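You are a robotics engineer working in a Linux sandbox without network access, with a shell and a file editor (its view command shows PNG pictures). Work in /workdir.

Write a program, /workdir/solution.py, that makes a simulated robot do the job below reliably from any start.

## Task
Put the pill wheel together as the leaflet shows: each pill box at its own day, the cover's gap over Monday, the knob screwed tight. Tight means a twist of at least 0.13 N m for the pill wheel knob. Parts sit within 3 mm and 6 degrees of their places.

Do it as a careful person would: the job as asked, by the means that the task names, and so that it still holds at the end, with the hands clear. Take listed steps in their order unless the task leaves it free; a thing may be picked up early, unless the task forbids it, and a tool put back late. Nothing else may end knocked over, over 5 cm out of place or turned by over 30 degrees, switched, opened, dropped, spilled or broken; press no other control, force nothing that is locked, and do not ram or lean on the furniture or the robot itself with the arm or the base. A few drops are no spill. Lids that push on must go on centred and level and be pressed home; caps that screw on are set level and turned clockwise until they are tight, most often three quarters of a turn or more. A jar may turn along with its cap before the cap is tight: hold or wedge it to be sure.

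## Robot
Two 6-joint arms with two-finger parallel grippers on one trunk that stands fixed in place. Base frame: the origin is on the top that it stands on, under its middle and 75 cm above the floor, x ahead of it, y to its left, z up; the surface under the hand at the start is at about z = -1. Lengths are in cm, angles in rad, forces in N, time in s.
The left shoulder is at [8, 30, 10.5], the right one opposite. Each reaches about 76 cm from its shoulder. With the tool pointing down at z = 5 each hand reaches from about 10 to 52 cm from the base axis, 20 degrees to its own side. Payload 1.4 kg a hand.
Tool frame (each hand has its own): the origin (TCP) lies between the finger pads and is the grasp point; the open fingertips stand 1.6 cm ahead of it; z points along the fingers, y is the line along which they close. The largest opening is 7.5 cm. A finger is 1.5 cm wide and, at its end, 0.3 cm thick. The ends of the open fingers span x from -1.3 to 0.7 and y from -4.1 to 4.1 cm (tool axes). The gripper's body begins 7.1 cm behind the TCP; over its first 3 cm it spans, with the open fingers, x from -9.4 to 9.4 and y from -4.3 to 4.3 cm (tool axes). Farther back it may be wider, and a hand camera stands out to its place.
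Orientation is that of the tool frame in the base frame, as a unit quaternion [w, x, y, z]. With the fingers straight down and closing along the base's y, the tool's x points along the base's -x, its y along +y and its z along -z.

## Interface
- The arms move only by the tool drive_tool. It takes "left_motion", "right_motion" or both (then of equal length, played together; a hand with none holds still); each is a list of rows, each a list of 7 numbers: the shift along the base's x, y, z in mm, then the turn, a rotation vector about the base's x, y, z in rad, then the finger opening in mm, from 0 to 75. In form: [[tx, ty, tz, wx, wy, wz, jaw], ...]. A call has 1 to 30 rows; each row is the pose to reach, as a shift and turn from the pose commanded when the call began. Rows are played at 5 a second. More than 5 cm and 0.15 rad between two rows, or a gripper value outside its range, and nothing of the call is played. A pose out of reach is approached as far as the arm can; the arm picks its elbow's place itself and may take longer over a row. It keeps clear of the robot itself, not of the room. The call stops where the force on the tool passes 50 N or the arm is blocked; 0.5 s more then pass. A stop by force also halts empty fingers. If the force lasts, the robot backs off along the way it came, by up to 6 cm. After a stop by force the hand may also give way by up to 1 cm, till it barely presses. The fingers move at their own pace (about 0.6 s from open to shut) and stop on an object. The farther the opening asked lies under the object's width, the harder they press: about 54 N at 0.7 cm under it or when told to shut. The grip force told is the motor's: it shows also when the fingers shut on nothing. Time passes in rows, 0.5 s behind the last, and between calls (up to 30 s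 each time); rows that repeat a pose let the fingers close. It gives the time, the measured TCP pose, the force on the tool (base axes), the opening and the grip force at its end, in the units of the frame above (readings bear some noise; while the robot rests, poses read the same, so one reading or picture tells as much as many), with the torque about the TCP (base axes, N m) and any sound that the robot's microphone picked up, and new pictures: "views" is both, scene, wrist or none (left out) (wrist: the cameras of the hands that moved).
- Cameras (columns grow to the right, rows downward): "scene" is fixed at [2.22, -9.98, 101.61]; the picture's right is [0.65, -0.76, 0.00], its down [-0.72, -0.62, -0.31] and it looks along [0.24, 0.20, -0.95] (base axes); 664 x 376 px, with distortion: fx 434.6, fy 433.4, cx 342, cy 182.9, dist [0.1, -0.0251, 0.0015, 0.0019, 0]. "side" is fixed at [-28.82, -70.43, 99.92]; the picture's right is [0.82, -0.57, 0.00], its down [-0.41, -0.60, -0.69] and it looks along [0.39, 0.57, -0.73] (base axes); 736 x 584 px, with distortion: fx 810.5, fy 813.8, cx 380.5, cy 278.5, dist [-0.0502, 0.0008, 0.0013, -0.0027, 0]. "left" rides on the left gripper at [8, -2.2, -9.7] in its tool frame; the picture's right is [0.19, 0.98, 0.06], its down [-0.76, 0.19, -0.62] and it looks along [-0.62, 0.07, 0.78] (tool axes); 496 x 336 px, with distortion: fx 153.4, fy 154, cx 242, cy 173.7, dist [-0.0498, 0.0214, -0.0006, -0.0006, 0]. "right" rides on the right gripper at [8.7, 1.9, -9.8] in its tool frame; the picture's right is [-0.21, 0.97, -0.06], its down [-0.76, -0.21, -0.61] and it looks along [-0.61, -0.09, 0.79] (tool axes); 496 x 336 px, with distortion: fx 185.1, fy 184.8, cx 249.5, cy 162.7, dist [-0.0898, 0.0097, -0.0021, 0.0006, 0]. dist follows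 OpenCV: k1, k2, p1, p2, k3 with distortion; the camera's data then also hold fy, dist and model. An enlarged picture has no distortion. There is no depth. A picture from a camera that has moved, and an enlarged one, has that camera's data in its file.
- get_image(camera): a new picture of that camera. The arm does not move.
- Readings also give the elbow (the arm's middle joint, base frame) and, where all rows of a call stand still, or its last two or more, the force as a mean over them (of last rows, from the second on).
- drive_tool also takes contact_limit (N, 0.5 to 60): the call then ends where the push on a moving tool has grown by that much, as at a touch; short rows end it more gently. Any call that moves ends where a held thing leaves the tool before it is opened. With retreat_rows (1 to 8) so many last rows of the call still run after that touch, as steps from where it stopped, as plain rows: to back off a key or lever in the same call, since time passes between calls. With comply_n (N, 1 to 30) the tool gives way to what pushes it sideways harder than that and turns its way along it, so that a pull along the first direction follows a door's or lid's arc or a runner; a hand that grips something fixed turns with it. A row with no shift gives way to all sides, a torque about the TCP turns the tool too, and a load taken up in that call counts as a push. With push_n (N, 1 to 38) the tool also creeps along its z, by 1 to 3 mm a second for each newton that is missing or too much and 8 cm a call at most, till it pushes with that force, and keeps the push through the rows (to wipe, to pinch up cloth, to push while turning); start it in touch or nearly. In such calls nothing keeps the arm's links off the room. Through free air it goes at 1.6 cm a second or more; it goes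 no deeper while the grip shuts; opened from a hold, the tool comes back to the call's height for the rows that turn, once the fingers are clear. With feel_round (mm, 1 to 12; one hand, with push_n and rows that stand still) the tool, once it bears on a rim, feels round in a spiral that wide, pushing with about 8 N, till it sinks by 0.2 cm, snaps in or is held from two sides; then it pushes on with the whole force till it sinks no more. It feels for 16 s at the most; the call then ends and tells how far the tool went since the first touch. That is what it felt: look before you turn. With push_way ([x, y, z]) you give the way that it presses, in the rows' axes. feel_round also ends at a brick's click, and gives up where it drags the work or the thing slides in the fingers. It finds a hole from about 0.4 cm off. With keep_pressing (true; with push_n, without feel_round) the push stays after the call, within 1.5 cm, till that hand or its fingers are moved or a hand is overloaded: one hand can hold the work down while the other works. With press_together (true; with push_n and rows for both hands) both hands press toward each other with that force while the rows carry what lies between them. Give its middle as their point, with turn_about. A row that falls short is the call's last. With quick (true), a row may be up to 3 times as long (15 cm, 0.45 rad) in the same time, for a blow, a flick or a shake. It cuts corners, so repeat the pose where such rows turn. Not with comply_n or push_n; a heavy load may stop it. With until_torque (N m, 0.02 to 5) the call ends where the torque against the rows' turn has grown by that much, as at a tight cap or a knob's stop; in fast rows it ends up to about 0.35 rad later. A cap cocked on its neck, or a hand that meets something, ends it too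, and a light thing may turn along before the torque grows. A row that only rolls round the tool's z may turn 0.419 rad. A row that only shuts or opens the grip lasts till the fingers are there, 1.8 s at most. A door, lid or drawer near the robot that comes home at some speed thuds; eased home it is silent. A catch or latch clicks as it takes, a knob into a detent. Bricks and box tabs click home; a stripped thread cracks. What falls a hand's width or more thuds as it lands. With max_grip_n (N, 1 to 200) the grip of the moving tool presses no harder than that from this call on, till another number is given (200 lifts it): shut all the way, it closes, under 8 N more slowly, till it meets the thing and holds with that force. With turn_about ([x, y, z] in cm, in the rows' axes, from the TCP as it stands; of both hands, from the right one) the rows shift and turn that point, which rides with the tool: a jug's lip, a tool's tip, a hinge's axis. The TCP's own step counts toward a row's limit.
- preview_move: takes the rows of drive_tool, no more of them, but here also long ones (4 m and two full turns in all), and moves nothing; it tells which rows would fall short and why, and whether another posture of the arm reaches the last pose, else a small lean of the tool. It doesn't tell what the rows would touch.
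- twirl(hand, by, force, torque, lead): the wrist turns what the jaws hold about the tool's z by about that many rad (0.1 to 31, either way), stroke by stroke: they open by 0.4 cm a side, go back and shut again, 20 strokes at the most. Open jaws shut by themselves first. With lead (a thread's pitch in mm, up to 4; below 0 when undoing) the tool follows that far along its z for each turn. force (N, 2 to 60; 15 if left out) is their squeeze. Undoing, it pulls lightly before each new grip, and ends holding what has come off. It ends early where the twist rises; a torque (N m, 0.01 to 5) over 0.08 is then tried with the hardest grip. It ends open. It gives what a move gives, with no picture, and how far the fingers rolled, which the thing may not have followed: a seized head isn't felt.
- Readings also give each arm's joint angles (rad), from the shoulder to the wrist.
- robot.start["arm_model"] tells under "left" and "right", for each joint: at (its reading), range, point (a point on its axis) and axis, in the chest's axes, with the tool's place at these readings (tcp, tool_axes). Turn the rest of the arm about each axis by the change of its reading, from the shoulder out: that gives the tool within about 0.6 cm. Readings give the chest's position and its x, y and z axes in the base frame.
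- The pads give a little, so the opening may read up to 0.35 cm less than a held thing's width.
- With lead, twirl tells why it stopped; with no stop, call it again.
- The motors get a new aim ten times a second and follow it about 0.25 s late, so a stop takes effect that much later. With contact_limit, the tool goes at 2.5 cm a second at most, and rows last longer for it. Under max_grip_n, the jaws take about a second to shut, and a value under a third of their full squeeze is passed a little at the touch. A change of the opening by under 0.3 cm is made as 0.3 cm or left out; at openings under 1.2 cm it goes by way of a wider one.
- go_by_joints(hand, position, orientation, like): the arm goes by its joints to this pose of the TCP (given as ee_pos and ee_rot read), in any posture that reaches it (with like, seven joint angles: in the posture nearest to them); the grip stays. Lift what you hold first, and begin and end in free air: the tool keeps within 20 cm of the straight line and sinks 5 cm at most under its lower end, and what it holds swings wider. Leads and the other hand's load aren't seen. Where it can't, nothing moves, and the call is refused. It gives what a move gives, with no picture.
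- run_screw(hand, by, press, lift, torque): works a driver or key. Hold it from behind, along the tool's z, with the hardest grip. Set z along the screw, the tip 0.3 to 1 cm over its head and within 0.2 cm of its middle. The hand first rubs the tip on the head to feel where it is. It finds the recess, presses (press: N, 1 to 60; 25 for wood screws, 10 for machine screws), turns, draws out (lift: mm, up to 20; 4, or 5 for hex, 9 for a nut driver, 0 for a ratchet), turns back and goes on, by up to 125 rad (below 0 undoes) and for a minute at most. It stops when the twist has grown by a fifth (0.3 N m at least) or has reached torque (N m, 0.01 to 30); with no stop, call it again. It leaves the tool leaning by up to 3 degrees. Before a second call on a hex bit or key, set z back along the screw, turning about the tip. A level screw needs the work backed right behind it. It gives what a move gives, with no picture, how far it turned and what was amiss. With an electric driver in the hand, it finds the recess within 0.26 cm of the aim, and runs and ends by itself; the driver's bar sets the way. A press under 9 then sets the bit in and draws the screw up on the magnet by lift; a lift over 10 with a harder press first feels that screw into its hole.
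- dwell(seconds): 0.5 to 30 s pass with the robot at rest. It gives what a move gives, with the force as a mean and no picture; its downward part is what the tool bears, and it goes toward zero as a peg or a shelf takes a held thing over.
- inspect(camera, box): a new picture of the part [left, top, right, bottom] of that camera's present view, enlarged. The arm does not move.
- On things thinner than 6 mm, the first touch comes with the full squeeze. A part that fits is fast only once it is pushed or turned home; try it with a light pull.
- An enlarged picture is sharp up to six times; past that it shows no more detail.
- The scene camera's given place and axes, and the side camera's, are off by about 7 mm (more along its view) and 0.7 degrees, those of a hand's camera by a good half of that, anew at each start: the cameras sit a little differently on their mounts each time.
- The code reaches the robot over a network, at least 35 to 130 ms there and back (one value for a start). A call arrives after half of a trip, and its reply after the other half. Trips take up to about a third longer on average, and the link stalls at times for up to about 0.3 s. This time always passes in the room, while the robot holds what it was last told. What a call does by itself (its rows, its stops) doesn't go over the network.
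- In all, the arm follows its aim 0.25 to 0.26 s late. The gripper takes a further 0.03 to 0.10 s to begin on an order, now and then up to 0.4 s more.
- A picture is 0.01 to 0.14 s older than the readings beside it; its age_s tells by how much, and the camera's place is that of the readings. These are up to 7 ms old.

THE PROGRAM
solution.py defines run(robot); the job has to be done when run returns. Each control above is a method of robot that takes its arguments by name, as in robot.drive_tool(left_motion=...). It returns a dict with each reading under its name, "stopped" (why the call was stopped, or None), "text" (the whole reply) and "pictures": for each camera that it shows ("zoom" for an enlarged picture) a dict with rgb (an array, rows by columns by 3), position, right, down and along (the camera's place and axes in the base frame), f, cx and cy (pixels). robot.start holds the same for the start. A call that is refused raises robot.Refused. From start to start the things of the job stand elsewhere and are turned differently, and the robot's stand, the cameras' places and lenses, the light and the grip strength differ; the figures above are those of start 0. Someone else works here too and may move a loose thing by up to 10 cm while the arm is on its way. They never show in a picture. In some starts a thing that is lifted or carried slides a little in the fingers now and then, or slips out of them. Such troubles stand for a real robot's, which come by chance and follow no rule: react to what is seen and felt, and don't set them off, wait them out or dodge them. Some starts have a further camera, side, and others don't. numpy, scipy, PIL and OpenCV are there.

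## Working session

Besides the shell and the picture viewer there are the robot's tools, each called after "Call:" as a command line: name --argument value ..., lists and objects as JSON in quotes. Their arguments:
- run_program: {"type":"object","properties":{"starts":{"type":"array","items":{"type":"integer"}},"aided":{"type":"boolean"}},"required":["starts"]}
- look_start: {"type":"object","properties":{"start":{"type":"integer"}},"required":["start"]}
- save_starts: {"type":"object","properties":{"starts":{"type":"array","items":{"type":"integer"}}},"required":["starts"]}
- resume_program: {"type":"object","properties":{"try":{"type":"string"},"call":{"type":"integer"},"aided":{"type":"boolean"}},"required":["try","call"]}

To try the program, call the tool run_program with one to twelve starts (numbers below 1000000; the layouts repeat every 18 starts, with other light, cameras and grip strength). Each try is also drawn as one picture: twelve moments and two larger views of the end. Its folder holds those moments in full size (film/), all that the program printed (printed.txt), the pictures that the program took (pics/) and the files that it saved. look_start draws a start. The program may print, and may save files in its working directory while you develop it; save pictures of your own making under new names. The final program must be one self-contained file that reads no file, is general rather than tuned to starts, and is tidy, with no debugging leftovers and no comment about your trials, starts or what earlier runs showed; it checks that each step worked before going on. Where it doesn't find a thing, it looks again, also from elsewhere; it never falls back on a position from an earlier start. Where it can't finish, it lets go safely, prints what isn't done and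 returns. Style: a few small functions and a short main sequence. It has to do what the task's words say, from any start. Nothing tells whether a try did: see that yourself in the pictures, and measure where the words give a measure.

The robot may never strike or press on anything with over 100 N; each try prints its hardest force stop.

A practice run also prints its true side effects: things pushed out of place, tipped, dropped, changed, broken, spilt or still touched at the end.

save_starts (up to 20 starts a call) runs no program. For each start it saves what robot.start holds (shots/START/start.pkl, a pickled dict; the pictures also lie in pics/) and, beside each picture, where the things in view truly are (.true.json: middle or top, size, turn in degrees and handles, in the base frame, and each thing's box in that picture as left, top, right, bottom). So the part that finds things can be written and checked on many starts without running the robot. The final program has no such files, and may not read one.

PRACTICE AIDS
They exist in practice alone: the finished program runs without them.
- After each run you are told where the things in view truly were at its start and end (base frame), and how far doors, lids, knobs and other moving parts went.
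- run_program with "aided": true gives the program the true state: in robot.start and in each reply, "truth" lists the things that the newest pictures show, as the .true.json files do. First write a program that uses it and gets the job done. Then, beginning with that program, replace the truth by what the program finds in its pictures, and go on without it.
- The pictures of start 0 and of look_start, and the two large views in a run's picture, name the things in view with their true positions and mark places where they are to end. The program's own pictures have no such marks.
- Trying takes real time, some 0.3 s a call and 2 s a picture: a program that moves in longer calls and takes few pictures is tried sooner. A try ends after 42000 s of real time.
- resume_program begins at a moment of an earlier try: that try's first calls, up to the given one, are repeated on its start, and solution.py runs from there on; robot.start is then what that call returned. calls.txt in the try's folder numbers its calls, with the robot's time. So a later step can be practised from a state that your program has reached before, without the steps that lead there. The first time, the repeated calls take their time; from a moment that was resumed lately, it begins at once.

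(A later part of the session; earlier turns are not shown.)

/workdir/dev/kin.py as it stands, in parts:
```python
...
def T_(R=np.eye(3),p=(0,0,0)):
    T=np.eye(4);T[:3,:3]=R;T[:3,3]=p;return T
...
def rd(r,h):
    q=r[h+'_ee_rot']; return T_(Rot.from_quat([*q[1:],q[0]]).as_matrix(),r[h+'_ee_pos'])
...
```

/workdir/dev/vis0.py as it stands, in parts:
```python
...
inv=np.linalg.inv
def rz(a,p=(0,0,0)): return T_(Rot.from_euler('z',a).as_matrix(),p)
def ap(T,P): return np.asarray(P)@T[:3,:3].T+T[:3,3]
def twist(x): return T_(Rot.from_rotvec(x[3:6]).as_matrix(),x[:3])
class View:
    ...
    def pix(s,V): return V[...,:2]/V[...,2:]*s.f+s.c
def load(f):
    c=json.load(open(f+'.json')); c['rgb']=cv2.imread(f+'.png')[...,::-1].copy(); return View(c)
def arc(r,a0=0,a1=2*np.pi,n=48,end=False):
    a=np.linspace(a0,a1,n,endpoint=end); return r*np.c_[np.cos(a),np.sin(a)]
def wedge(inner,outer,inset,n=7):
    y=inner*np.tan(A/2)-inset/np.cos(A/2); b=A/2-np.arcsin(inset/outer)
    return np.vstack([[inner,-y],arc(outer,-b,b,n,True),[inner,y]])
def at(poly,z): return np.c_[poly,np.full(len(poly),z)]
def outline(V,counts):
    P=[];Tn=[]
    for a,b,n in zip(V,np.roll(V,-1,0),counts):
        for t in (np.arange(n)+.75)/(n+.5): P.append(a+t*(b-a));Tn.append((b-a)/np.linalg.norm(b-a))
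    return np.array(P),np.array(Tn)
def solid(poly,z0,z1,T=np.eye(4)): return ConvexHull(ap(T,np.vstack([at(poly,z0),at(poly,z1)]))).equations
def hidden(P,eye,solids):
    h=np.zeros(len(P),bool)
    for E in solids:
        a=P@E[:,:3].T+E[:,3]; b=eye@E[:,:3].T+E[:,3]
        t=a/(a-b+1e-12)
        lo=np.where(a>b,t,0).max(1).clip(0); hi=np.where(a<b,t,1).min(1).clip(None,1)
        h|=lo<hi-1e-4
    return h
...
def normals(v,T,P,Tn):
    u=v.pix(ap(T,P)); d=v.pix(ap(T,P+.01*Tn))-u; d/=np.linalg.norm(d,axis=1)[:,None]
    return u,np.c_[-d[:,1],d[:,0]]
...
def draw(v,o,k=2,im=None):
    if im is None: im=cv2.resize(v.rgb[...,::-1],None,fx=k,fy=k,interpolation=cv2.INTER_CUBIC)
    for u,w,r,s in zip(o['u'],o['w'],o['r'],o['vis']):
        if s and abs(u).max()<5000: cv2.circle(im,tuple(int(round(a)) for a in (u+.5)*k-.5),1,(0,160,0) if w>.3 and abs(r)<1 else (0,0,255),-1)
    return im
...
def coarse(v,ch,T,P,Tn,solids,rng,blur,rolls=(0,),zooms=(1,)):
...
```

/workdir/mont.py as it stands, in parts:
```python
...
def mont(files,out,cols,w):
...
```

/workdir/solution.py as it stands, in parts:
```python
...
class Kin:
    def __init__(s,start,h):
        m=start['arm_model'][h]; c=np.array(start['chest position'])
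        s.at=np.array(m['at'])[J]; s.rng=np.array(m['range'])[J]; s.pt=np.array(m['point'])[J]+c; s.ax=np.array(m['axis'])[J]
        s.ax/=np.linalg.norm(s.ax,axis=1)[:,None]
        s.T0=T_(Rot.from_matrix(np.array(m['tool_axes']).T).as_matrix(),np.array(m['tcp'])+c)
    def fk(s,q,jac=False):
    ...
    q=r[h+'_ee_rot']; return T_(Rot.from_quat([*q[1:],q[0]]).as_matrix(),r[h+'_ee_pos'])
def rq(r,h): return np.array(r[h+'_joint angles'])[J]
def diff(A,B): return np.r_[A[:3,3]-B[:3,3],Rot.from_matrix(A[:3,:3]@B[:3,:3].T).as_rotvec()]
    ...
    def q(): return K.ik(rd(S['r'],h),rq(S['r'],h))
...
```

```bash
cd /workdir/dev; cat > g4.py <<'E'
from vis0 import *
import pickle,sys
sys.path.append('..');from mont import mont
from scipy.optimize import least_squares
np.set_printoptions(precision=3,suppress=True,linewidth=200)
def chroma(rgb):
    l=np.log(np.asarray(rgb,np.float32)+15); return l-l.mean(-1,keepdims=True)
def like(c): return lambda rgb:-np.linalg.norm(chroma(rgb)-chroma(c),axis=-1)
pale=lambda rgb:np.log(rgb.min(-1)+40)
def search2(v,u,n,w,cue):
    s=np.arange(-w-3,w+3.01,.5)
    xy=(u[:,None]+s[None,:,None]*n[:,None]).astype(np.float32); tn=np.c_[n[:,1],-n[:,0]][:,None].astype(np.float32)
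    pr=sum(cv2.remap(v.img,xy+k*tn,None,cv2.INTER_LINEAR,borderMode=cv2.BORDER_REPLICATE) for k in(-1.5,0,1.5))/3
    g=np.linalg.norm(gaussian_filter1d(pr,1.2,axis=1,order=1),axis=2); c=cue(pr); drop=c[:,:-10]-c[:,10:]
    a,b,d=g[:,4:-6],g[:,5:-5],g[:,6:-4]; s=s[5:-5]
    sc=drop*np.exp(-.5*(s/w)**2)*((b>=a)&(b>=d))*np.sqrt(b)
    i=sc.argmax(1);r=np.arange(len(u))
    off=s[i]+.25*np.clip((a-d)/(a-2*b+d-1e-9),-1,1)[r,i]
    H,W=v.img.shape[:2]
    return off,np.clip(drop[r,i]/.08-.3,0,1)*(u[:,0]>2)*(u[:,1]>2)*(u[:,0]<W-3)*(u[:,1]<H-3)
def sil(V,T,gap=99,step=.15):
    p=ap(T,V); h=ConvexHull(p[:,:2]/p[:,2:]).vertices[::-1]; W=[];D=[]
    for i,j in zip(h,np.roll(h,-1)):
        if np.linalg.norm((V[i]-V[j])[:2])>gap: continue
        n=max(1,int(np.linalg.norm(V[i]-V[j])/step))
        for t in (np.arange(n)+.75)/(n+.5):
            w=np.zeros(len(V));w[i]=1-t;w[j]=t;W.append(w);D.append((V[j]-V[i])/np.linalg.norm(V[j]-V[i]))
    return np.array(W),np.array(D)
def prism(p,a,b): return np.vstack([at(p,a),at(p,b)])
def boxm(g,T,c):
    V=prism(wedge(g[0],g[1],g[2],9),0,g[3])-[5.15,0,0]; W,D=sil(V,T)
    return [(lambda g:W@(prism(wedge(g[0],g[1],g[2],9),0,g[3])-[5.15,0,0]),D,like(c))]
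def kv(g):
    a=np.arange(96)*np.pi/48; o=np.c_[np.cos(a),np.sin(a)]*(g[0]+g[1]*(np.cos(8*a)-1))[:,None]
    return np.vstack([prism(o,g[2],g[3]),at(o*g[4],2.25),at(arc(g[5]),0)])
def knobm(g,T,c):
    W,D=sil(kv(g),T,.4); return [(lambda g:W@kv(g),D,like(c))]
def coverm(g,T,c):
    hub=lambda g:prism(arc(g[0]),g[7],g[1]); W,D=sil(hub(g),T); o=[(lambda g:W@hub(g),D,pale)]
    eye=inv(T)[:3,3]
    for s in(1,-1):
        bar=lambda g,s=s:ap(rz(s*g[8]),prism(np.array([(1,s*g[5]),(g[2],s*g[5]),(g[2],s*g[6]),(1,s*g[6])]),0,g[9]))
        Wb,Db=sil(bar(g),T); P=Wb@bar(g); k=(np.hypot(*P.T[:2])>2.3)&(np.hypot(*P.T[:2])<7.2)&~hidden(P,eye,[solid(arc(2.1),0,1.9)])
        o.append((lambda g,W=Wb[k],bar=bar:W@bar(g),Db[k],like(c)))
    d=arc(1,.55,2*np.pi-.55,70,True); t=np.c_[-d[:,1],d[:,0],0*d[:,0]]
    for i,s in((2,1),(3,-1)):
        back=s*((eye[:2]-d*g[i])*d).sum(1)<0
        o.append((lambda g,i=i,back=back:np.c_[d*g[i],np.where(back,g[4],g[10] if i==3 else 0)],t*s,pale))
    return o
def assoc(v,T,gr,g,w):
    o=[]
    for f,D,cue in gr:
        u,n=normals(v,T,f(g),D);off,st=search2(v,u,n,w,cue);o.append((u+off[:,None]*n,n,st))
    return [np.concatenate(a) for a in zip(*o)]
def pts(gr,g): return np.vstack([f(g) for f,_,_ in gr])
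def posefit(v,T,m,g,c,ws):
    T0=T;x=np.zeros(6)
    for w in ws:
        gr=m(g,T,c);tg,n,st=assoc(v,T,gr,g,w);P=pts(gr,g)
        x=least_squares(lambda x:np.r_[((v.pix(ap(T0@twist(x),P))-tg)*n).sum(1)*st/max(.5,w/4),x/[2,2,1,.04,.04,.3]],x,loss='soft_l1' if w>5 else 'cauchy',max_nfev=10).x; T=T0@twist(x)
    return T
if __name__=='__main__':
  L=pickle.load(open('../runs/005_start0/log.pkl','rb')); th={t['name']:t for t in L[0][2]['truth']}
  ims=[]
  for m,g,fix,tags in((boxm,[3.0,7.31,.21,3.51],lambda g:[(2*wedge(*g[:3])[:,1].max()-5.985)*300,(g[1]-7.31)*10,(g[3]-3.51)*30],dict(we=('wednesday pill box',(210,170,50)),mo=('monday pill box',(160,25,60)),su=('sunday pill box',(200,105,150)))),
    (knobm,[1.7,.1,.65,2.1,.85,1.15],lambda g:[(g[0]-1.7)*300,(g[2]-.65)*10,(g[3]-2.1)*10,(g[4]-.85)*10,(g[5]-1.15)*10],dict(knob=('pill wheel knob',(35,120,115)))),
    (coverm,[1.95,1.77,7.65,7.35,.3,0,.35,.2,A/2,.3,.2],lambda g:[(g[2]-7.64)*300],dict(cover=('pill wheel cover',(50,150,140))))):
    g=np.array(g);S=[]
    for tag,k,r in L:
        if tag in tags:
            t=th[tags[tag][0]];c=tags[tag][1];v=View(r['pictures']['zoom'])
            B=rz(np.radians(t['yaw']),[*t['centre'][:2],-1])
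            if tag=='cover':B=B@rz(0,[.38,0,0])
            T=inv(v.T)@B;pc=v.f/np.linalg.norm(T[:3,3])
            gr=m(g,T,c)
            if tag=='cover': gr=gr[:1]+gr[3:]
            T=coarse(v,-gr[0][2](v.img),T,pts(gr,g),np.vstack([a[1] for a in gr]),[],2.5*pc,.15*pc)
            S.append([v,posefit(v,T,m,g,c,[.5*pc,.4*pc,.3*pc,.2*pc,.1*pc,4,3,2]),c])
    for it in range(4):
        Q=[(m(g,T,c),) for v,T,c in S]; Q=[(q[0],*assoc(v,T,q[0],g,[6,4,3,2][it])) for q,(v,T,c) in zip(Q,S)];N=len(g)
        rs=lambda x:[((v.pix(ap(T@twist(x[N+6*i:N+6+6*i]),pts(gr,x[:N])))-tg)*n).sum(1)*st for i,((v,T,c),(gr,tg,n,st)) in enumerate(zip(S,Q))]
        def res(x):
            r=np.concatenate(rs(x)); return np.r_[np.sign(r)*np.sqrt(np.log1p((r/.6)**2)),fix(x[:N]),x[N:]]
        x=least_squares(res,np.r_[g,np.zeros(6*len(S))],max_nfev=25).x;R=rs(x);g=x[:N]
        for i,s in enumerate(S):s[1]=s[1]@twist(x[N+6*i:N+6+6*i])
    print(m.__name__,g,[np.median(abs(r)).round(2) for r in R])
    for (v,T,c) in S: print('   ',(v.T@T)[:3,3],(v.T@T)[:2,2]*57)
    ims+=[draw(v,dict(u=v.pix(ap(T,pts(q[0],g))),w=q[3],r=r,vis=r*0+1)) for (v,T,c),q,r in zip(S,Q,R)][-2:]
  mont(ims,'../v/a.jpg',3,600)
E
time python3 g4.py
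```

```text
boxm [2.879 7.224 0.157 3.45 ] [np.float64(0.19), np.float64(0.27), np.float64(0.15), np.float64(0.24), np.float64(0.06), np.float64(0.0), np.float64(0.18)]
    [38.381 24.037 -1.121] [-0.065  2.589]
    [37.454 25.036 -1.036] [ 0.228 -3.201]
    [37.521 22.946 -1.169] [0.774 3.051]
    [ 41.595 -26.796  -1.522] [-0.069  0.325]
    [ 40.776 -26.05   -1.442] [-0.665  0.361]
    [ 38.942 -12.644  -1.155] [-0.757 -1.887]
    [ 41.212 -27.104  -1.451] [0.181 0.038]
knobm [1.7   0.083 0.711 2.007 0.799 1.13 ] [np.float64(0.12), np.float64(0.2), np.float64(0.08), np.float64(0.1)]
    [40.048 30.231 -1.511] [-4.185  0.069]
    [39.079 30.422 -0.461] [-0.576  2.159]
    [39.067 29.241 -0.954] [0.523 2.124]
    [39.725 29.717  0.098] [-1.75   2.388]
coverm [ 2.068  1.54   7.64   7.311  0.142  0.014  0.42  -0.05   0.446  0.09   0.128] [np.float64(0.08), np.float64(0.11), np.float64(0.08)]
    [ 24.868 -27.67   -1.187] [-0.222  0.64 ]
    [ 24.404 -28.52   -1.257] [0.25 1.  ]
    [ 24.235 -27.042  -1.111] [-0.193  0.231]
real	0m3.872s
user	0m5.762s
sys	0m0.128s
```

View /workdir/v/a.jpg

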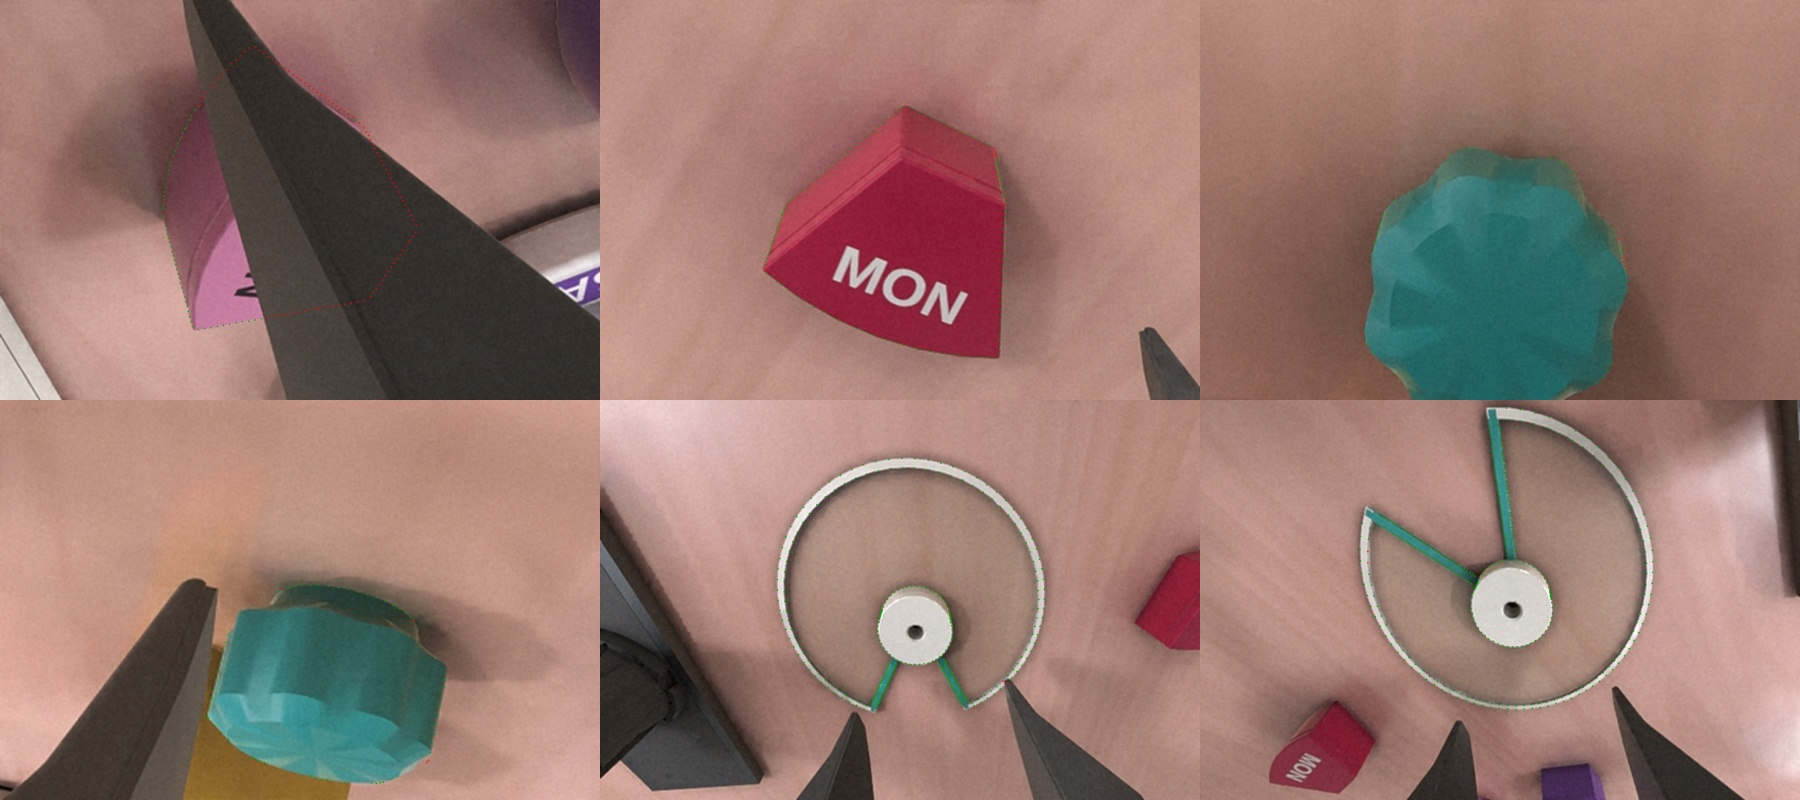

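Call:
save_starts --starts '[20,21,22,23,24,25,26,27,28,29,30,31,32,33,34,35,36,37,38,40]'

```text
shots/20: start.pkl, pics/000_scene.true.json, pics/000_right.true.json, pics/000_left.true.json, pics/000_side.true.json
shots/21: start.pkl, 
shots/22: start.pkl, pics/000_scene.true.json, pics/000_right.true.json, pics/000_left.true.json, pics/000_side.true.json
shots/23: start.pkl, pics/000_scene.true.json, pics/000_right.true.json, pics/000_left.true.json, pics/000_side.true.json
shots/24: start.pkl, pics/000_scene.true.json, pics/000_right.true.json, pics/000_left.true.json, pics/000_side.true.json
shots/25: start.pkl, pics/000_scene.true.json, pics/000_right.true.json, pics/000_left.true.json, pics/000_side.true.json
shots/26: start.pkl, pics/000_scene.true.json, pics/000_right.true.json, pics/000_left.true.json, pics/000_side.true.json
shots/27: start.pkl, pics/000_scene.true.json, pics/000_right.true.json, pics/000_left.true.json, pics/000_side.true.json
shots/28: start.pkl, pics/000_scene.true.json, pics/000_right.true.json, pics/000_left.true.json, pics/000_side.true.json
shots/29: start.pkl, pics/000_scene.true.json, pics/000_right.true.json, pics/000_left.true.json, pics/000_side.true.json
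shots/30: start.pkl, pics/000_scene.true.json, pics/000_right.true.json, pics/000_left.true.json, pics/000_side.true.json
shots/31: start.pkl, pics/000_scene.true.json, pics/000_right.true.json, pics/000_left.true.json, pics/000_side.true.json
shots/32: start.pkl, pics/000_scene.true.json, pics/000_right.true.json, pics/000_left.true.json, pics/000_side.true.json
shots/33: start.pkl, pics/000_scene.true.json, pics/000_right.true.json, pics/000_left.true.json, pics/000_side.true.json
shots/34: start.pkl, pics/000_scene.true.json, pics/000_right.true.json, pics/000_left.true.json, pics/000_side.true.json
shots/35: start.pkl, pics/000_scene.true.json, pics/000_right.true.json, pics/000_left.true.json, pics/000_side.true.json
shots/36: start.pkl, pics/000_scene.true.json, pics/000_right.true.json, pics/000_left.true.json, pics/000_side.true.json
shots/37: start.pkl, pics/000_scene.true.json, pics/000_right.true.json, pics/000_left.true.json, pics/000_side.true.json
shots/38: start.pkl, pics/000_scene.true.json, pics/000_right.true.json, pics/000_left.true.json, pics/000_side.true.json
shots/40: start.pkl, pics/000_scene.true.json, pics/000_right.true.json, pics/000_left.true.json, pics/000_side.true.json
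```

```bash
cd /workdir/dev
cat > g5.py <<'E'
from g4 import *
import os
def fing(g,gap=7.5):
    xf,xb,t0,xf2,t2,xb2=g; P=[];D=[]
    for s in(1,-1):
        V=np.array([(xf2,t2,-1),(xf,t0,1.6),(xf,0,1.6),(xb,0,1.6),(xb2,0,-1)])*[1,s,1]+[0,s*gap/2,0]
        p,d=outline(V,[14,3,4,14]);P.append(p);D.append(d*s)
    return np.vstack(P),np.vstack(D)
dark=lambda rgb:-np.log(rgb.max(-1)+10)
g=np.array([.35,-.55,.22,.85,.6,-1.7]);S=[]
for st in sorted(os.listdir('../shots')):
    d=pickle.load(open(f'../shots/{st}/start.pkl','rb'))
    for h in('left','right'):
        p=dict(d['pictures'][h]);K=np.array([[p['f'],0,p['cx']],[0,p['fy'],p['cy']],[0,0,1]]);K2=np.array([[330,0,200],[0,330,90],[0,0,1.]])
        mx,my=cv2.initUndistortRectifyMap(K,p['dist'],None,K2,(400,220),cv2.CV_32FC1)
        p.update(rgb=cv2.remap(p['rgb'],mx,my,cv2.INTER_CUBIC),f=330,cx=200,cy=90);v=View(p)
        S.append([v,inv(v.T)@rd(d,h),np.zeros(3),st+h])
def proj(s,x,P): return s[0].pix(ap(s[1],P)+x)
for s in S:
    v,T=s[:2];P,D=fing(g)
    T1=coarse(v,-dark(v.img),T,P,D,[],30,2.5,(0,),np.linspace(.88,1.12,9)); s[2]=T1[:3,3]-T[:3,3]
for w in(8,5,3,2,2):
    P,D=fing(g);Q=[]
    for s in S:
        u,n=normals(s[0],T_(p=s[2])@s[1],P,D);off,st=search2(s[0],u,n,w,dark);Q.append((u+off[:,None]*n,n,st))
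    rs=lambda x:[((proj(s,x[6+3*i:9+3*i],Pp)-q[0])*q[1]).sum(1)*q[2] for Pp in [fing(x[:6])[0]] for i,(s,q) in enumerate(zip(S,Q))]
    x=np.r_[g,np.ravel([s[2] for s in S])]
    f=lambda x:np.r_[np.concatenate(rs(x)),x[6:]/.3,(x[:6]-g)]
    for it in range(3):
        r=f(x);Jm=np.array([(f(x+1e-5*e)-r)/1e-5 for e in np.eye(len(x))]).T;W=1/(1+(r/(w/4))**2);W[-len(x):]=1
        x=x-np.linalg.solve(Jm.T@(Jm*W[:,None]),Jm.T@(W*r))
    g=x[:6]
    for i,s in enumerate(S):s[2]=x[6+3*i:9+3*i]
    E=x[6:].reshape(-1,3);print(g,E.mean(0),E.std(0),abs(E).max(0),np.median([np.mean(abs(r)) for r in rs(x)]))
print(E[::2].mean(0),E[1::2].mean(0),np.round(np.mean(rs(x),0),1))
M=np.array([inv(s[1])[:3,3] for s in S]);print(M.min(0),M.max(0))
mont([draw(s[0],dict(u=proj(s,s[2],fing(g)[0]),w=q[2],r=r,vis=r*0+1)) for s,q,r in list(zip(S,Q,rs(x)))[:2]],'../v/a.jpg',2,700)
E
time python3 g5.py
```

```text
[ 0.58  -0.449  0.29   0.719  0.693 -2.458] [ 0.018  0.082 -0.107] [0.245 0.238 0.455] [0.635 0.637 1.038] 0.3700424251082607
[ 0.594 -0.532  0.271  0.651  0.693 -2.641] [ 0.018  0.081 -0.107] [0.245 0.239 0.454] [0.638 0.636 1.019] 0.2873222534076866
[ 0.597 -0.547  0.269  0.649  0.694 -2.636] [ 0.018  0.082 -0.109] [0.245 0.239 0.451] [0.639 0.636 1.008] 0.28879515534534905
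[ 0.597 -0.549  0.269  0.646  0.696 -2.637] [ 0.018  0.081 -0.108] [0.245 0.239 0.449] [0.64  0.636 1.005] 0.28617301387670835
[ 0.597 -0.548  0.269  0.646  0.696 -2.637] [ 0.018  0.081 -0.108] [0.245 0.239 0.448] [0.64  0.636 1.002] 0.2862479632872915
[-0.039  0.142 -0.046] [ 0.076  0.02  -0.169] [-0.1 -0.1 -0.1 -0.1 -0.  -0.  -0.1 -0.1 -0.1 -0.1 -0.  -0.1  0.   0.2 -0.  -0.   0.2 -0.1 -0.1 -0.1  0.   0.2  0.1  0.  -0.1 -0.2 -0.2 -0.2 -0.3 -0.2 -0.1  0.1  0.3  0.4  0.6  0.1  0.2  0.1  0.1
  0.   0.   0.   0.   0.   0.  -0.1 -0.1 -0.1  0.  -0.  -0.   0.3  0.1  0.   0.   0.   0.3  0.2  0.1  0.  -0.1 -0.2 -0.2 -0.3 -0.2  0.   0.1  0.2  0.4  0.5]
[ 7.264 -2.211 -9.857] [ 8.893  2.354 -9.219]
real	0m8.693s
user	0m9.886s
sys	0m0.530s
```

View /workdir/v/a.jpg

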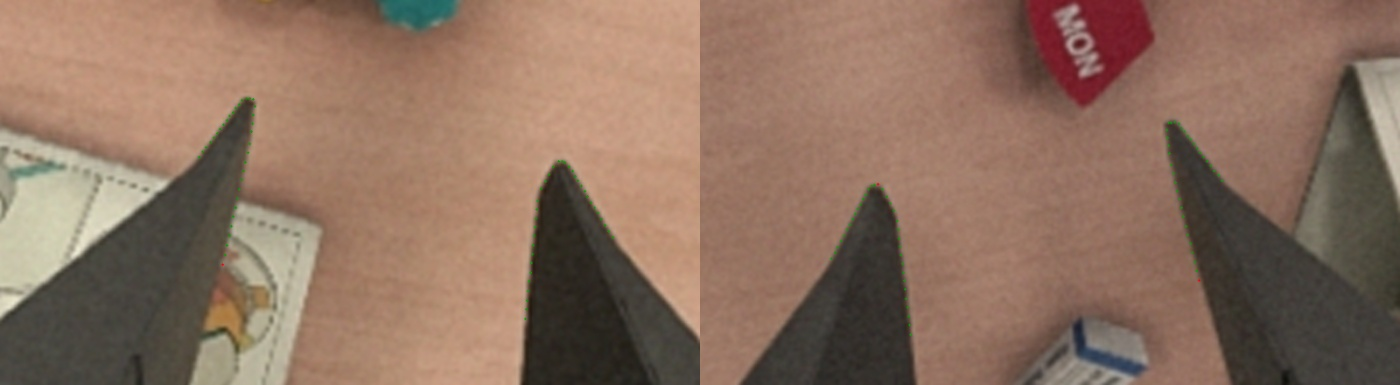

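```bash
mkdir -p /workdir/src; cd /workdir/src
cat > p1_shapes.py <<'E'
"""Assembles the pill wheel: the seven boxes, then the cover, then the knob.

The scene camera finds the parts. The hand cameras measure a held part and the wheel
side by side, by fitting their outlines, so errors of the arm's readings drop out.
Lengths are in cm, angles in rad; poses are 4 x 4 matrices.
"""
from dataclasses import dataclass
from itertools import product

import cv2
import numpy as np
from numpy.linalg import inv, norm
from scipy.ndimage import gaussian_filter1d
from scipy.optimize import least_squares
from scipy.spatial import ConvexHull
from scipy.spatial.transform import Rotation

DAYS = {"Monday": (175, 32, 55), "Tuesday": (205, 100, 45), "Wednesday": (205, 170, 45),
        "Thursday": (55, 125, 60), "Friday": (50, 100, 170), "Saturday": (100, 52, 145),
        "Sunday": (210, 115, 150)}
TEAL = (40, 135, 125)
SECTOR = 2 * np.pi / 7

# Heights of a wheel 19.6 across; all sizes of the kit go with one measured scale.
FLOOR, WALL, SHOULDER, POST = 1.47, 2.215, 5.02, 8.4
BOX_HEIGHT, HUB_HEIGHT, KNOB_HEIGHT = 3.46, 1.76, 2.25
BOX_RADIUS = 5.16


class Setback(Exception):
    """A step did not work out; it may after a fresh look."""


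# ---------------------------------------------------------------- geometry

def pose(shift=(0, 0, 0), turn=(0, 0, 0)):
    matrix = np.eye(4)
    matrix[:3, :3] = Rotation.from_rotvec(turn).as_matrix()
    matrix[:3, 3] = shift
    return matrix


def yawed(angle, shift=(0, 0, 0)):
    return pose(shift, (0, 0, angle))


def raised(poses, height):
    return pose((0, 0, height)) @ poses


def yaw_of(frame):
    return np.arctan2(frame[1, 0], frame[0, 0])


def tilt_of(frame):
    return np.arccos(np.clip(frame[..., 2, 2], -1, 1))


def apply(frames, points):
    return np.asarray(points) @ np.swapaxes(frames[..., :3, :3], -1, -2) + frames[..., None, :3, 3]


def difference(a, b):
    """The shift and the rotation vector that lead from b to a."""
    turn = a[..., :3, :3] @ np.swapaxes(b[..., :3, :3], -1, -2)
    return np.concatenate([a[..., :3, 3] - b[..., :3, 3], Rotation.from_matrix(turn).as_rotvec()], -1)


def arc(radius, first=0.0, last=2 * np.pi * 47 / 48, count=48):
    angles = np.linspace(first, last, count)
    return np.c_[radius * np.cos(angles), radius * np.sin(angles)]


def rectangle(x0, x1, y0, y1):
    return np.array([(x0, y0), (x1, y0), (x1, y1), (x0, y1)], float)


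def wedge(inner, outer, inset):
    """One day's sector, from a flat inner side to an outer arc, with its flanks inset."""
    half = inner * np.tan(SECTOR / 2) - inset / np.cos(SECTOR / 2)
    spread = SECTOR / 2 - np.arcsin(inset / outer)
    return np.vstack([(inner, -half), arc(outer, -spread, spread, 9), (inner, half)])


def prism(polygon, *heights):
    return np.vstack([np.c_[polygon, np.full(len(polygon), z)] for z in heights])


LOBES = arc(1.617 + 0.083 * np.cos(np.arange(48) * np.pi / 3))
SHAPES = {"box": prism(wedge(3.0, 7.32, 0.21) - (BOX_RADIUS, 0), 0, BOX_HEIGHT),
          "cover": prism(arc(2.07), 0.17, HUB_HEIGHT),
          "knob": np.vstack([prism(arc(1.13), 0), prism(LOBES, 0.71, 2.0), prism(0.8 * LOBES, KNOB_HEIGHT)])}
COVER_DISC = prism(arc(7.64), 0, 0.33)
COVER_BARS = [apply(yawed(side * 0.446), prism(rectangle(2.0, 7.55, side * 0.015, side * 0.42), 0.2, 0.31))
              for side in (1, -1)]
PLATE = np.vstack([prism(arc(9.8), 0.1, FLOOR - 0.2), prism(arc(9.65), FLOOR)])
WHEEL_BODIES = [prism(arc(7.75), 0, WALL - 0.05), prism(arc(0.95), 0, SHOULDER), prism(arc(0.42), 0, POST)]
LABEL = prism(rectangle(7.92, 9.33, -1.735, 1.735), FLOOR)
POCKET = prism(wedge(2.94, 7.38, 0.15), WALL)

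# Cross-sections of a finger as (z, back x, front x, thickness), from the tip to the root.
FINGER = [(1.6, -0.55, 0.6, 0.27), (-1.0, -2.63, 0.65, 0.7), (-3.0, -4.6, 0.7, 1.5),
          (-5.5, -9.4, 0.7, 2.3), (-10.0, -9.4, 0.7, 2.3)]


def finger_sections(gap, side, grow=0.0):
    return [prism(rectangle(back - grow, front + grow, side * (gap / 2 - grow), side * (gap / 2 + thick + grow)),
                  z + grow) for z, back, front, thick in FINGER]


@dataclass(eq=False)
class Part:
    name: str
    kind: str
    colour: tuple
    pose: np.ndarray = None
    seated: bool = False

E
cat > p2_vision.py <<'E'

# ---------------------------------------------------------------- fitting outlines to pictures

def chroma(rgb):
    logs = np.log(np.asarray(rgb, np.float32) + 15)
    return logs - logs.mean(-1, keepdims=True)


def like(colour):
    """A cue: a function of the pixels that is higher inside an outline than outside."""
    return lambda rgb: -norm(chroma(rgb) - chroma(colour), axis=-1)


def pale(rgb):
    return np.log(rgb.min(-1) + 40)


def not_pale(rgb):
    return -pale(rgb)


def dark(rgb):
    return -np.log(rgb.max(-1) + 10)


class View:
    """A picture, and the camera pose that came with it."""

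    def __init__(self, picture):
        self.rgb = cv2.GaussianBlur(np.asarray(picture["rgb"], np.float32), (0, 0), 0.8)
        self.size = np.array(self.rgb.shape[1::-1])
        self.focal, self.centre = picture["f"], np.array([picture["cx"], picture["cy"]])
        axes = np.transpose([picture["right"], picture["down"], picture["along"]])
        self.pose = pose(picture["position"], Rotation.from_matrix(axes).as_rotvec())

    def project(self, frame, points):
        seen = apply(frame, points)
        return seen[..., :2] / np.maximum(seen[..., 2:], 0.5) * self.focal + self.centre

    def shows(self, pixels):
        return ((pixels > 3) & (pixels < self.size - 4)).all(-1)


def enlarge(robot, camera, points):
    """A new picture of the region round these points, given in the camera's frame."""
    whole = View(robot.start["pictures"][camera])
    pixels = whole.project(np.eye(4), points)
    low = np.clip(pixels.min(0), 0, whole.size - 40)
    high = np.clip(pixels.max(0), low + 40, whole.size)
    return View(robot.inspect(camera=camera, box=[int(v) for v in (*low, *high)])["pictures"]["zoom"])


def sample(image, pixels):
    return cv2.remap(image, pixels.astype(np.float32), None, cv2.INTER_LINEAR, borderMode=cv2.BORDER_REPLICATE)


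def along(corners, step=0.3, longest=np.inf):
    """Points and tangents round a closed outline, leaving out sides wider than `longest`."""
    points, tangents = [], []
    for a, b in zip(corners, np.roll(corners, -1, 0)):
        if norm((b - a)[:2]) < longest:
            count = max(1, int(norm(b - a) / step))
            points += [a + (b - a) * (i + 0.75) / (count + 0.5) for i in range(count)]
            tangents += [(b - a) / norm(b - a)] * count
    return np.array(points), np.array(tangents)


def silhouette(body, frame, step=0.15, longest=np.inf):
    seen = apply(frame, body)
    return along(body[ConvexHull(seen[:, :2] / np.maximum(seen[:, 2:], 0.5)).vertices[::-1]], step, longest)


def hidden(points, bodies):
    """Which points lie behind one of the convex bodies; all in the camera's frame."""
    covered = np.zeros(len(points), bool)
    for body in bodies:
        planes = ConvexHull(body).equations
        far, near = points @ planes[:, :3].T + planes[:, 3], planes[:, 3]
        crossing = far / (far - near + 1e-12)
        enters = np.where(far > near, crossing, 0).max(1).clip(0)
        covered |= enters < np.where(far < near, crossing, 1).min(1).clip(max=1) - 0.003
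    return covered


def wheel_edges(scale, frame, days):
    """Edge groups of the wheel's base, each (points, tangents, cue), for its empty days."""
    edges = [(*along(apply(yawed(-day * SECTOR), LABEL * scale), 0.2), not_pale) for day in range(7)]
    edges += [(*along(apply(yawed(-day * SECTOR), POCKET * scale), 0.4), not_pale) for day in days]
    return edges + [(*silhouette(PLATE * scale, frame, 0.6), pale)]


def part_edges(part, scale, frame):
    body = SHAPES[part.kind] * scale
    if part.kind != "cover":
        return [(*silhouette(body, frame, longest=0.5 if part.kind == "knob" else np.inf), like(part.colour))]
    edges = [(*silhouette(bar * scale, frame), like(part.colour)) for bar in COVER_BARS]
    rim = np.vstack([arc(7.64, 0.55, 2 * np.pi - 0.55, 80), arc(7.31, 2 * np.pi - 0.55, 0.55, 80)])
    edges.append((*along(prism(rim, 0.3) * scale, 0.5), pale))
    shown = [~hidden(apply(frame, points), [apply(frame, body * 1.05)]) for points, _, _ in edges]
    edges = [(points[keep], tangents[keep], cue) for (points, tangents, cue), keep in zip(edges, shown)]
    return edges + [(*silhouette(body, frame), pale)]


def finger_edges(gap):
    (tip, back, front, thin), (root, back2, front2, thick) = FINGER[:2]
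    rim = np.array([(front2, thick, root), (front, thin, tip), (front, 0, tip), (back, 0, tip), (back2, 0, root)])
    rim += (0, gap / 2, 0)
    return [(*along(corners, 0.12, 3.0), dark) for corners in (rim, rim[::-1] * (1, -1, 1))]


def visible_edges(view, frame, edges, screens):
    """For each edge group: its points in sight, their pixels, outward normals and the cue."""
    covered = hidden(apply(frame, np.vstack([group[0] for group in edges])), screens)
    for points, tangents, cue in edges:
        pixels = view.project(frame, points)
        ahead = view.project(frame, points + 0.01 * tangents) - pixels
        normals = ahead[:, ::-1] * (-1, 1) / (norm(ahead, axis=1, keepdims=True) + 1e-12)
        keep, covered = view.shows(pixels) & ~covered[:len(points)], covered[len(points):]
        if keep.any():
            yield points[keep], pixels[keep], normals[keep], cue


def find_edges(view, pixels, normals, cue, reach):
    """The likeliest edge within `reach` pixels along each normal, and how clear it is (0 to 1)."""
    steps = np.arange(-reach - 3, reach + 3.01, 0.5)
    line = pixels[:, None] + steps[:, None] * normals[:, None]
    across = normals[:, None, ::-1] * (1, -1)
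    profile = np.mean([sample(view.rgb, line + k * across) for k in (-1.5, 0, 1.5)], 0)
    slope = norm(gaussian_filter1d(profile, 1.2, axis=1, order=1), axis=2)
    before, here, after, steps = slope[:, 4:-6], slope[:, 5:-5], slope[:, 6:-4], steps[5:-5]
    level = cue(profile)
    drop = (level[:, :-10] - level[:, 10:]) * ((here >= before) & (here >= after))
    best = np.arange(len(pixels)), (drop * np.sqrt(here) * np.exp(-0.5 * (steps / reach) ** 2)).argmax(1)
    shift = steps[best[1]] + 0.25 * np.clip((before - after) / (before - 2 * here + after - 1e-9), -1, 1)[best]
    return pixels + shift[:, None] * normals, np.clip(drop[best] / 0.08 - 0.3, 0, 1)


def rough_fit(view, frame, model, reach, turns):
    """Slides the outline over the picture, by up to `reach` cm, to where it matches best."""
    per_cm = view.focal / frame[2, 3]
    blur = max(1.5, reach * per_cm / 14)
    shifts = np.array(list(product(np.linspace(-reach, reach, 31) * per_cm, repeat=2)))
    fields, tries = {}, []
    for turn in turns:
        turned, score = frame @ yawed(turn), np.zeros(len(shifts))
        for _, pixels, normals, cue in visible_edges(view, turned, *model(turned)):
            if cue not in fields:
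                slope = np.dstack(np.gradient(cv2.GaussianBlur(cue(view.rgb), (0, 0), blur))[::-1])
                fields[cue] = slope / (norm(slope, axis=2, keepdims=True) + 0.05 / blur)
            score -= (sample(fields[cue], pixels + shifts[:, None]) * normals).sum((1, 2))
        tries.append((score.max(), turned, shifts[score.argmax()]))
    _, turned, shift = max(tries, key=lambda entry: entry[0])
    return pose((*shift / per_cm, 0)) @ turned


def fit(view, guess, model, reach, spread, turns=(0,)):
    """Fits a model to a picture; gives its pose in the camera's frame and the share of edges found.

    model(frame) gives the edge groups and the bodies that may hide them; spread is how far
    the guess may be off along and about its own axes.
    """
    start = frame = rough_fit(view, guess, model, reach, turns)
    change, stiffness = np.zeros(6), np.diag(np.asarray(spread, float) ** -2)
    for width in (0.45, 0.35, 0.25, 0.17, 0.12, 0.08, 0.06):
        width = max(2.0, width * view.focal / frame[2, 3])
        groups = [(points, normals, *find_edges(view, pixels, normals, cue, width))
                  for points, pixels, normals, cue in visible_edges(view, frame, *model(frame))]
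        if not groups:
            return guess, 0.0
        points, normals, targets, clarity = map(np.concatenate, zip(*groups))

        def misses(x):
            return ((view.project(start @ pose(x[:3], x[3:]), points) - targets) * normals).sum(1)

        for tolerance in np.maximum(0.6, width / np.array([2, 3, 4])):
            miss = misses(change)
            slopes = np.array([(misses(change + 1e-5 * axis) - miss) / 1e-5 for axis in np.eye(6)])
            weighted = slopes * clarity / (tolerance + miss ** 2 / tolerance) ** 2
            change -= np.linalg.solve(weighted @ slopes.T + stiffness, weighted @ miss + stiffness @ change)
        frame = start @ pose(change[:3], change[3:])
    return frame, ((clarity > 0.3) & (abs(misses(change)) < width / 2)).sum() / max(len(points), 25)

E
cat > p3_arm.py <<'E'

# ---------------------------------------------------------------- an arm

class Arm:
    """Kinematics, hand camera and friction-compensated motion of one arm."""

    JOINTS = [0, 1, 3, 4, 5, 6]

    def __init__(self, robot, name):
        self.robot, self.name = robot, name
        model, chest = robot.start["arm_model"][name], np.array(robot.start["chest position"])
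        self.zero, self.range, self.points, axes = (
            np.array(model[key])[self.JOINTS] for key in ("at", "range", "point", "axis"))
        self.points += chest
        self.axes = axes / norm(axes, axis=1, keepdims=True)
        self.home = pose(model["tcp"] + chest, Rotation.from_matrix(np.transpose(model["tool_axes"])).as_rotvec())
        self.foot = self.points[0, :2]
        self.bias = np.zeros(6)  # true joint angles less their readings
        self.lag = np.array([[-6, -21, -19, -9, -7, -9], [6, 19, 12, 8, 7, 9]]) / 1000  # going down, going up
        self.take(robot.start)
        self.aim, self.jaw = self.q, 7.5
        self.mount = inv(self.tool) @ View(robot.start["pictures"][name]).pose
        self.load = self.hold = None  # the part in the fingers, and its pose in the tool's frame

    def take(self, reply):
        """Takes over the readings of a reply."""
        w, *xyz = reply[self.name + "_ee_rot"]
        read = pose(reply[self.name + "_ee_pos"], Rotation.from_quat([*xyz, w]).as_rotvec())
        angles = np.array(reply[self.name + "_joint angles"])[self.JOINTS]
        self.reading = self.solve(read[None], angles, bounded=False)[0][0]
        self.gap, self.reply = reply[self.name + "_finger_gap"], reply

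    @property
    def q(self):
        return self.reading + self.bias

    @property
    def tool(self):
        return self.chain(self.q)[0]

    @property
    def camera(self):
        return self.tool @ self.mount

    def chain(self, q):
        """The tool's pose, and each joint's place and axis, for one or many postures."""
        frame, places, axes = np.broadcast_to(np.eye(4), (*q.shape[:-1], 4, 4)), [], []
        for angle, point, axis in zip(np.moveaxis(q - self.zero, -1, 0), self.points, self.axes):
            places.append(frame[..., :3, :3] @ point + frame[..., :3, 3])
            axes.append(frame[..., :3, :3] @ axis)
            screw = np.zeros((4, 4))
            screw[:3, :3], screw[:3, 3] = np.cross(np.eye(3), axis), np.cross(point, axis)
            angle = np.asarray(angle)[..., None, None]
            frame = frame @ (np.eye(4) + np.sin(angle) * screw + (1 - np.cos(angle)) * (screw @ screw))
        return frame @ self.home, np.stack(places, -2), np.stack(axes, -2)

    def solve(self, goals, seed=None, bounded=True, margin=0.03):
        """Postures nearest to the goals, position first, and whether each goal is reached."""
        low, high = self.range.T + self.bias + [[margin], [-margin]]
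        low[2] = 0.45 + 2 * margin  # short of a straight elbow
        q = np.tile([0, 0.5, 1.4, 1.2, np.pi / 2, 0] if seed is None else seed, (len(goals), 1))
        if seed is None:
            bearing = np.angle((goals[:, :2, 3] - self.foot) @ (1, 1j))
            roll = np.angle(goals[:, :2, 1] @ (1, 1j) * np.exp(-1j * (bearing + np.pi / 2)))
            q[:, 0], q[:, 5] = bearing * self.axes[0, 2], roll * self.axes[5, 2]
        weights = np.array([1, 1, 1, 4, 4, 4])
        for _ in range(12):
            tool, places, axes = self.chain(q)
            error = difference(goals, tool) * weights
            slopes = np.concatenate([np.cross(axes, tool[:, None, :3, 3] - places), axes], 2) * weights
            step = np.linalg.solve(slopes @ slopes.swapaxes(1, 2) + 0.2 * np.eye(6), slopes @ error[..., None])[..., 0]
            if bounded:
                slopes[((q <= low) & (step < 0)) | ((q >= high) & (step > 0))] = 0
                step = np.linalg.solve(slopes @ slopes.swapaxes(1, 2) + 0.2 * np.eye(6), slopes @ error[..., None])[..., 0]
            q = q + step / np.maximum(1, abs(step).max(1, keepdims=True) / 0.5)
            q = np.clip(q, low, high) if bounded else q
        return q, norm(error, axis=1) < 0.03

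    def posture(self, goal):
        return self.solve(goal[None], self.q)[0][0]

    def between(self, a, b, pace=1.0):
        """Postures from a to b that lie a row apart."""
        tools = self.chain(np.linspace(a, b, 9))[0]
        steps = difference(tools[1:], tools[:-1])
        rows = 8 * max(norm(steps[:, :3], axis=1).max() / 4, norm(steps[:, 3:], axis=1).max() / 0.14)
        return list(np.linspace(a, b, 2 + int(rows / pace))[1:])

    def drive(self, aims, **options):
        """Sends the motors through these aims, given as joint readings."""
        for first in range(0, len(aims), 21):
            part = np.array(aims[first:first + 21])
            steps = difference(self.chain(part)[0], self.chain(self.aim)[0]) * (10, 10, 10, 1, 1, 1)
            rows = np.c_[steps, np.full(len(part), 10 * self.jaw)].tolist()
            self.take(self.robot.drive_tool(**{self.name + "_motion": rows}, views="none", **options))
            self.aim = part[-1]
            if self.reply["stopped"]:
                self.aim = self.reading
                raise Setback(f"the {self.name} arm was stopped: {self.reply['stopped']}")

    def follow(self, postures, pace=1.0):
        """Goes through the postures, each joint led by as much as its friction holds it back."""
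        aims, here = [self.aim], self.reading
        for goal in np.asarray(postures) - self.bias:
            way = goal - here
            lead = np.where(abs(way) < 0.0008, self.lag.mean(0), np.where(way > 0, self.lag[1], self.lag[0]))
            for row in self.between(here, goal, pace):
                aims += self.between(aims[-1], row + lead)
            here = goal
        self.drive(aims[1:] + aims[-1:] * 2)

    def move(self, goal, within=None):
        """Goes slowly to a nearby pose; in free air it corrects till it is `within` that many cm."""
        target = self.posture(goal)
        for _ in range(6 if within else 1):
            way = target - self.q
            self.follow([target], 0.25)
            error = difference(self.chain(target)[0], self.tool)
            if not within:
                return
            left = np.clip(target - self.q, -0.005, 0.005) * (abs(way) >= 0.0008)
            self.lag[(way > 0).astype(int), np.arange(6)] += 0.5 * left
            if norm(error * (1, 1, 0.5, 4, 4, 4)) < within:
                return

    def set_jaw(self, opening, force=20):
        self.jaw = float(np.clip(opening, 0, 7.5))
        self.drive([self.aim] * 4, max_grip_n=force)

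    def look(self, frame, points):
        """An enlarged picture of points given in a frame."""
        return enlarge(self.robot, self.name, apply(inv(self.camera) @ frame, points))

    def screens(self):
        """The fingers, as convex bodies in the camera's frame."""
        fingers = [finger_sections(self.gap, side, 0.12) for side in (1, -1)]
        bodies = [np.vstack(pair) for finger in fingers for pair in zip(finger, finger[1:])]
        return [apply(inv(self.mount), body) for body in bodies + [prism(rectangle(-9.4, 0.8, -5, 5), -6.5, -10)]]

    def outline(self, q, gap, extra=()):
        """Points on the hand and the wrist for each posture, followed by `extra` points of the tool."""
        hand = [self.mount[:3, 3] + 1.5 * np.array(list(product((-1, 1), repeat=3))) + (0.7, 0, -0.9)]
        for side in (1, -1):
            sections = finger_sections(gap, side)
            hand += [a + (b - a) * t for a, b in zip(sections, sections[1:]) for t in (0, 0.25, 0.5, 0.75)]
        tool, places, _ = self.chain(q)
        wrist = apply(tool, [(-4.4, 0, -16.6)])[:, 0]
        motors = np.stack([wrist, places[:, 3], wrist + 1.9 * (places[:, 4] - wrist)], 1)
        motors = (motors[:, :, None] + prism(arc(4.0)[::8], -2.5)).reshape(len(q), -1, 3)
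        return np.concatenate([motors, apply(tool, np.vstack([*hand, *extra]))], 1)

E
```

```text
(no output)
```

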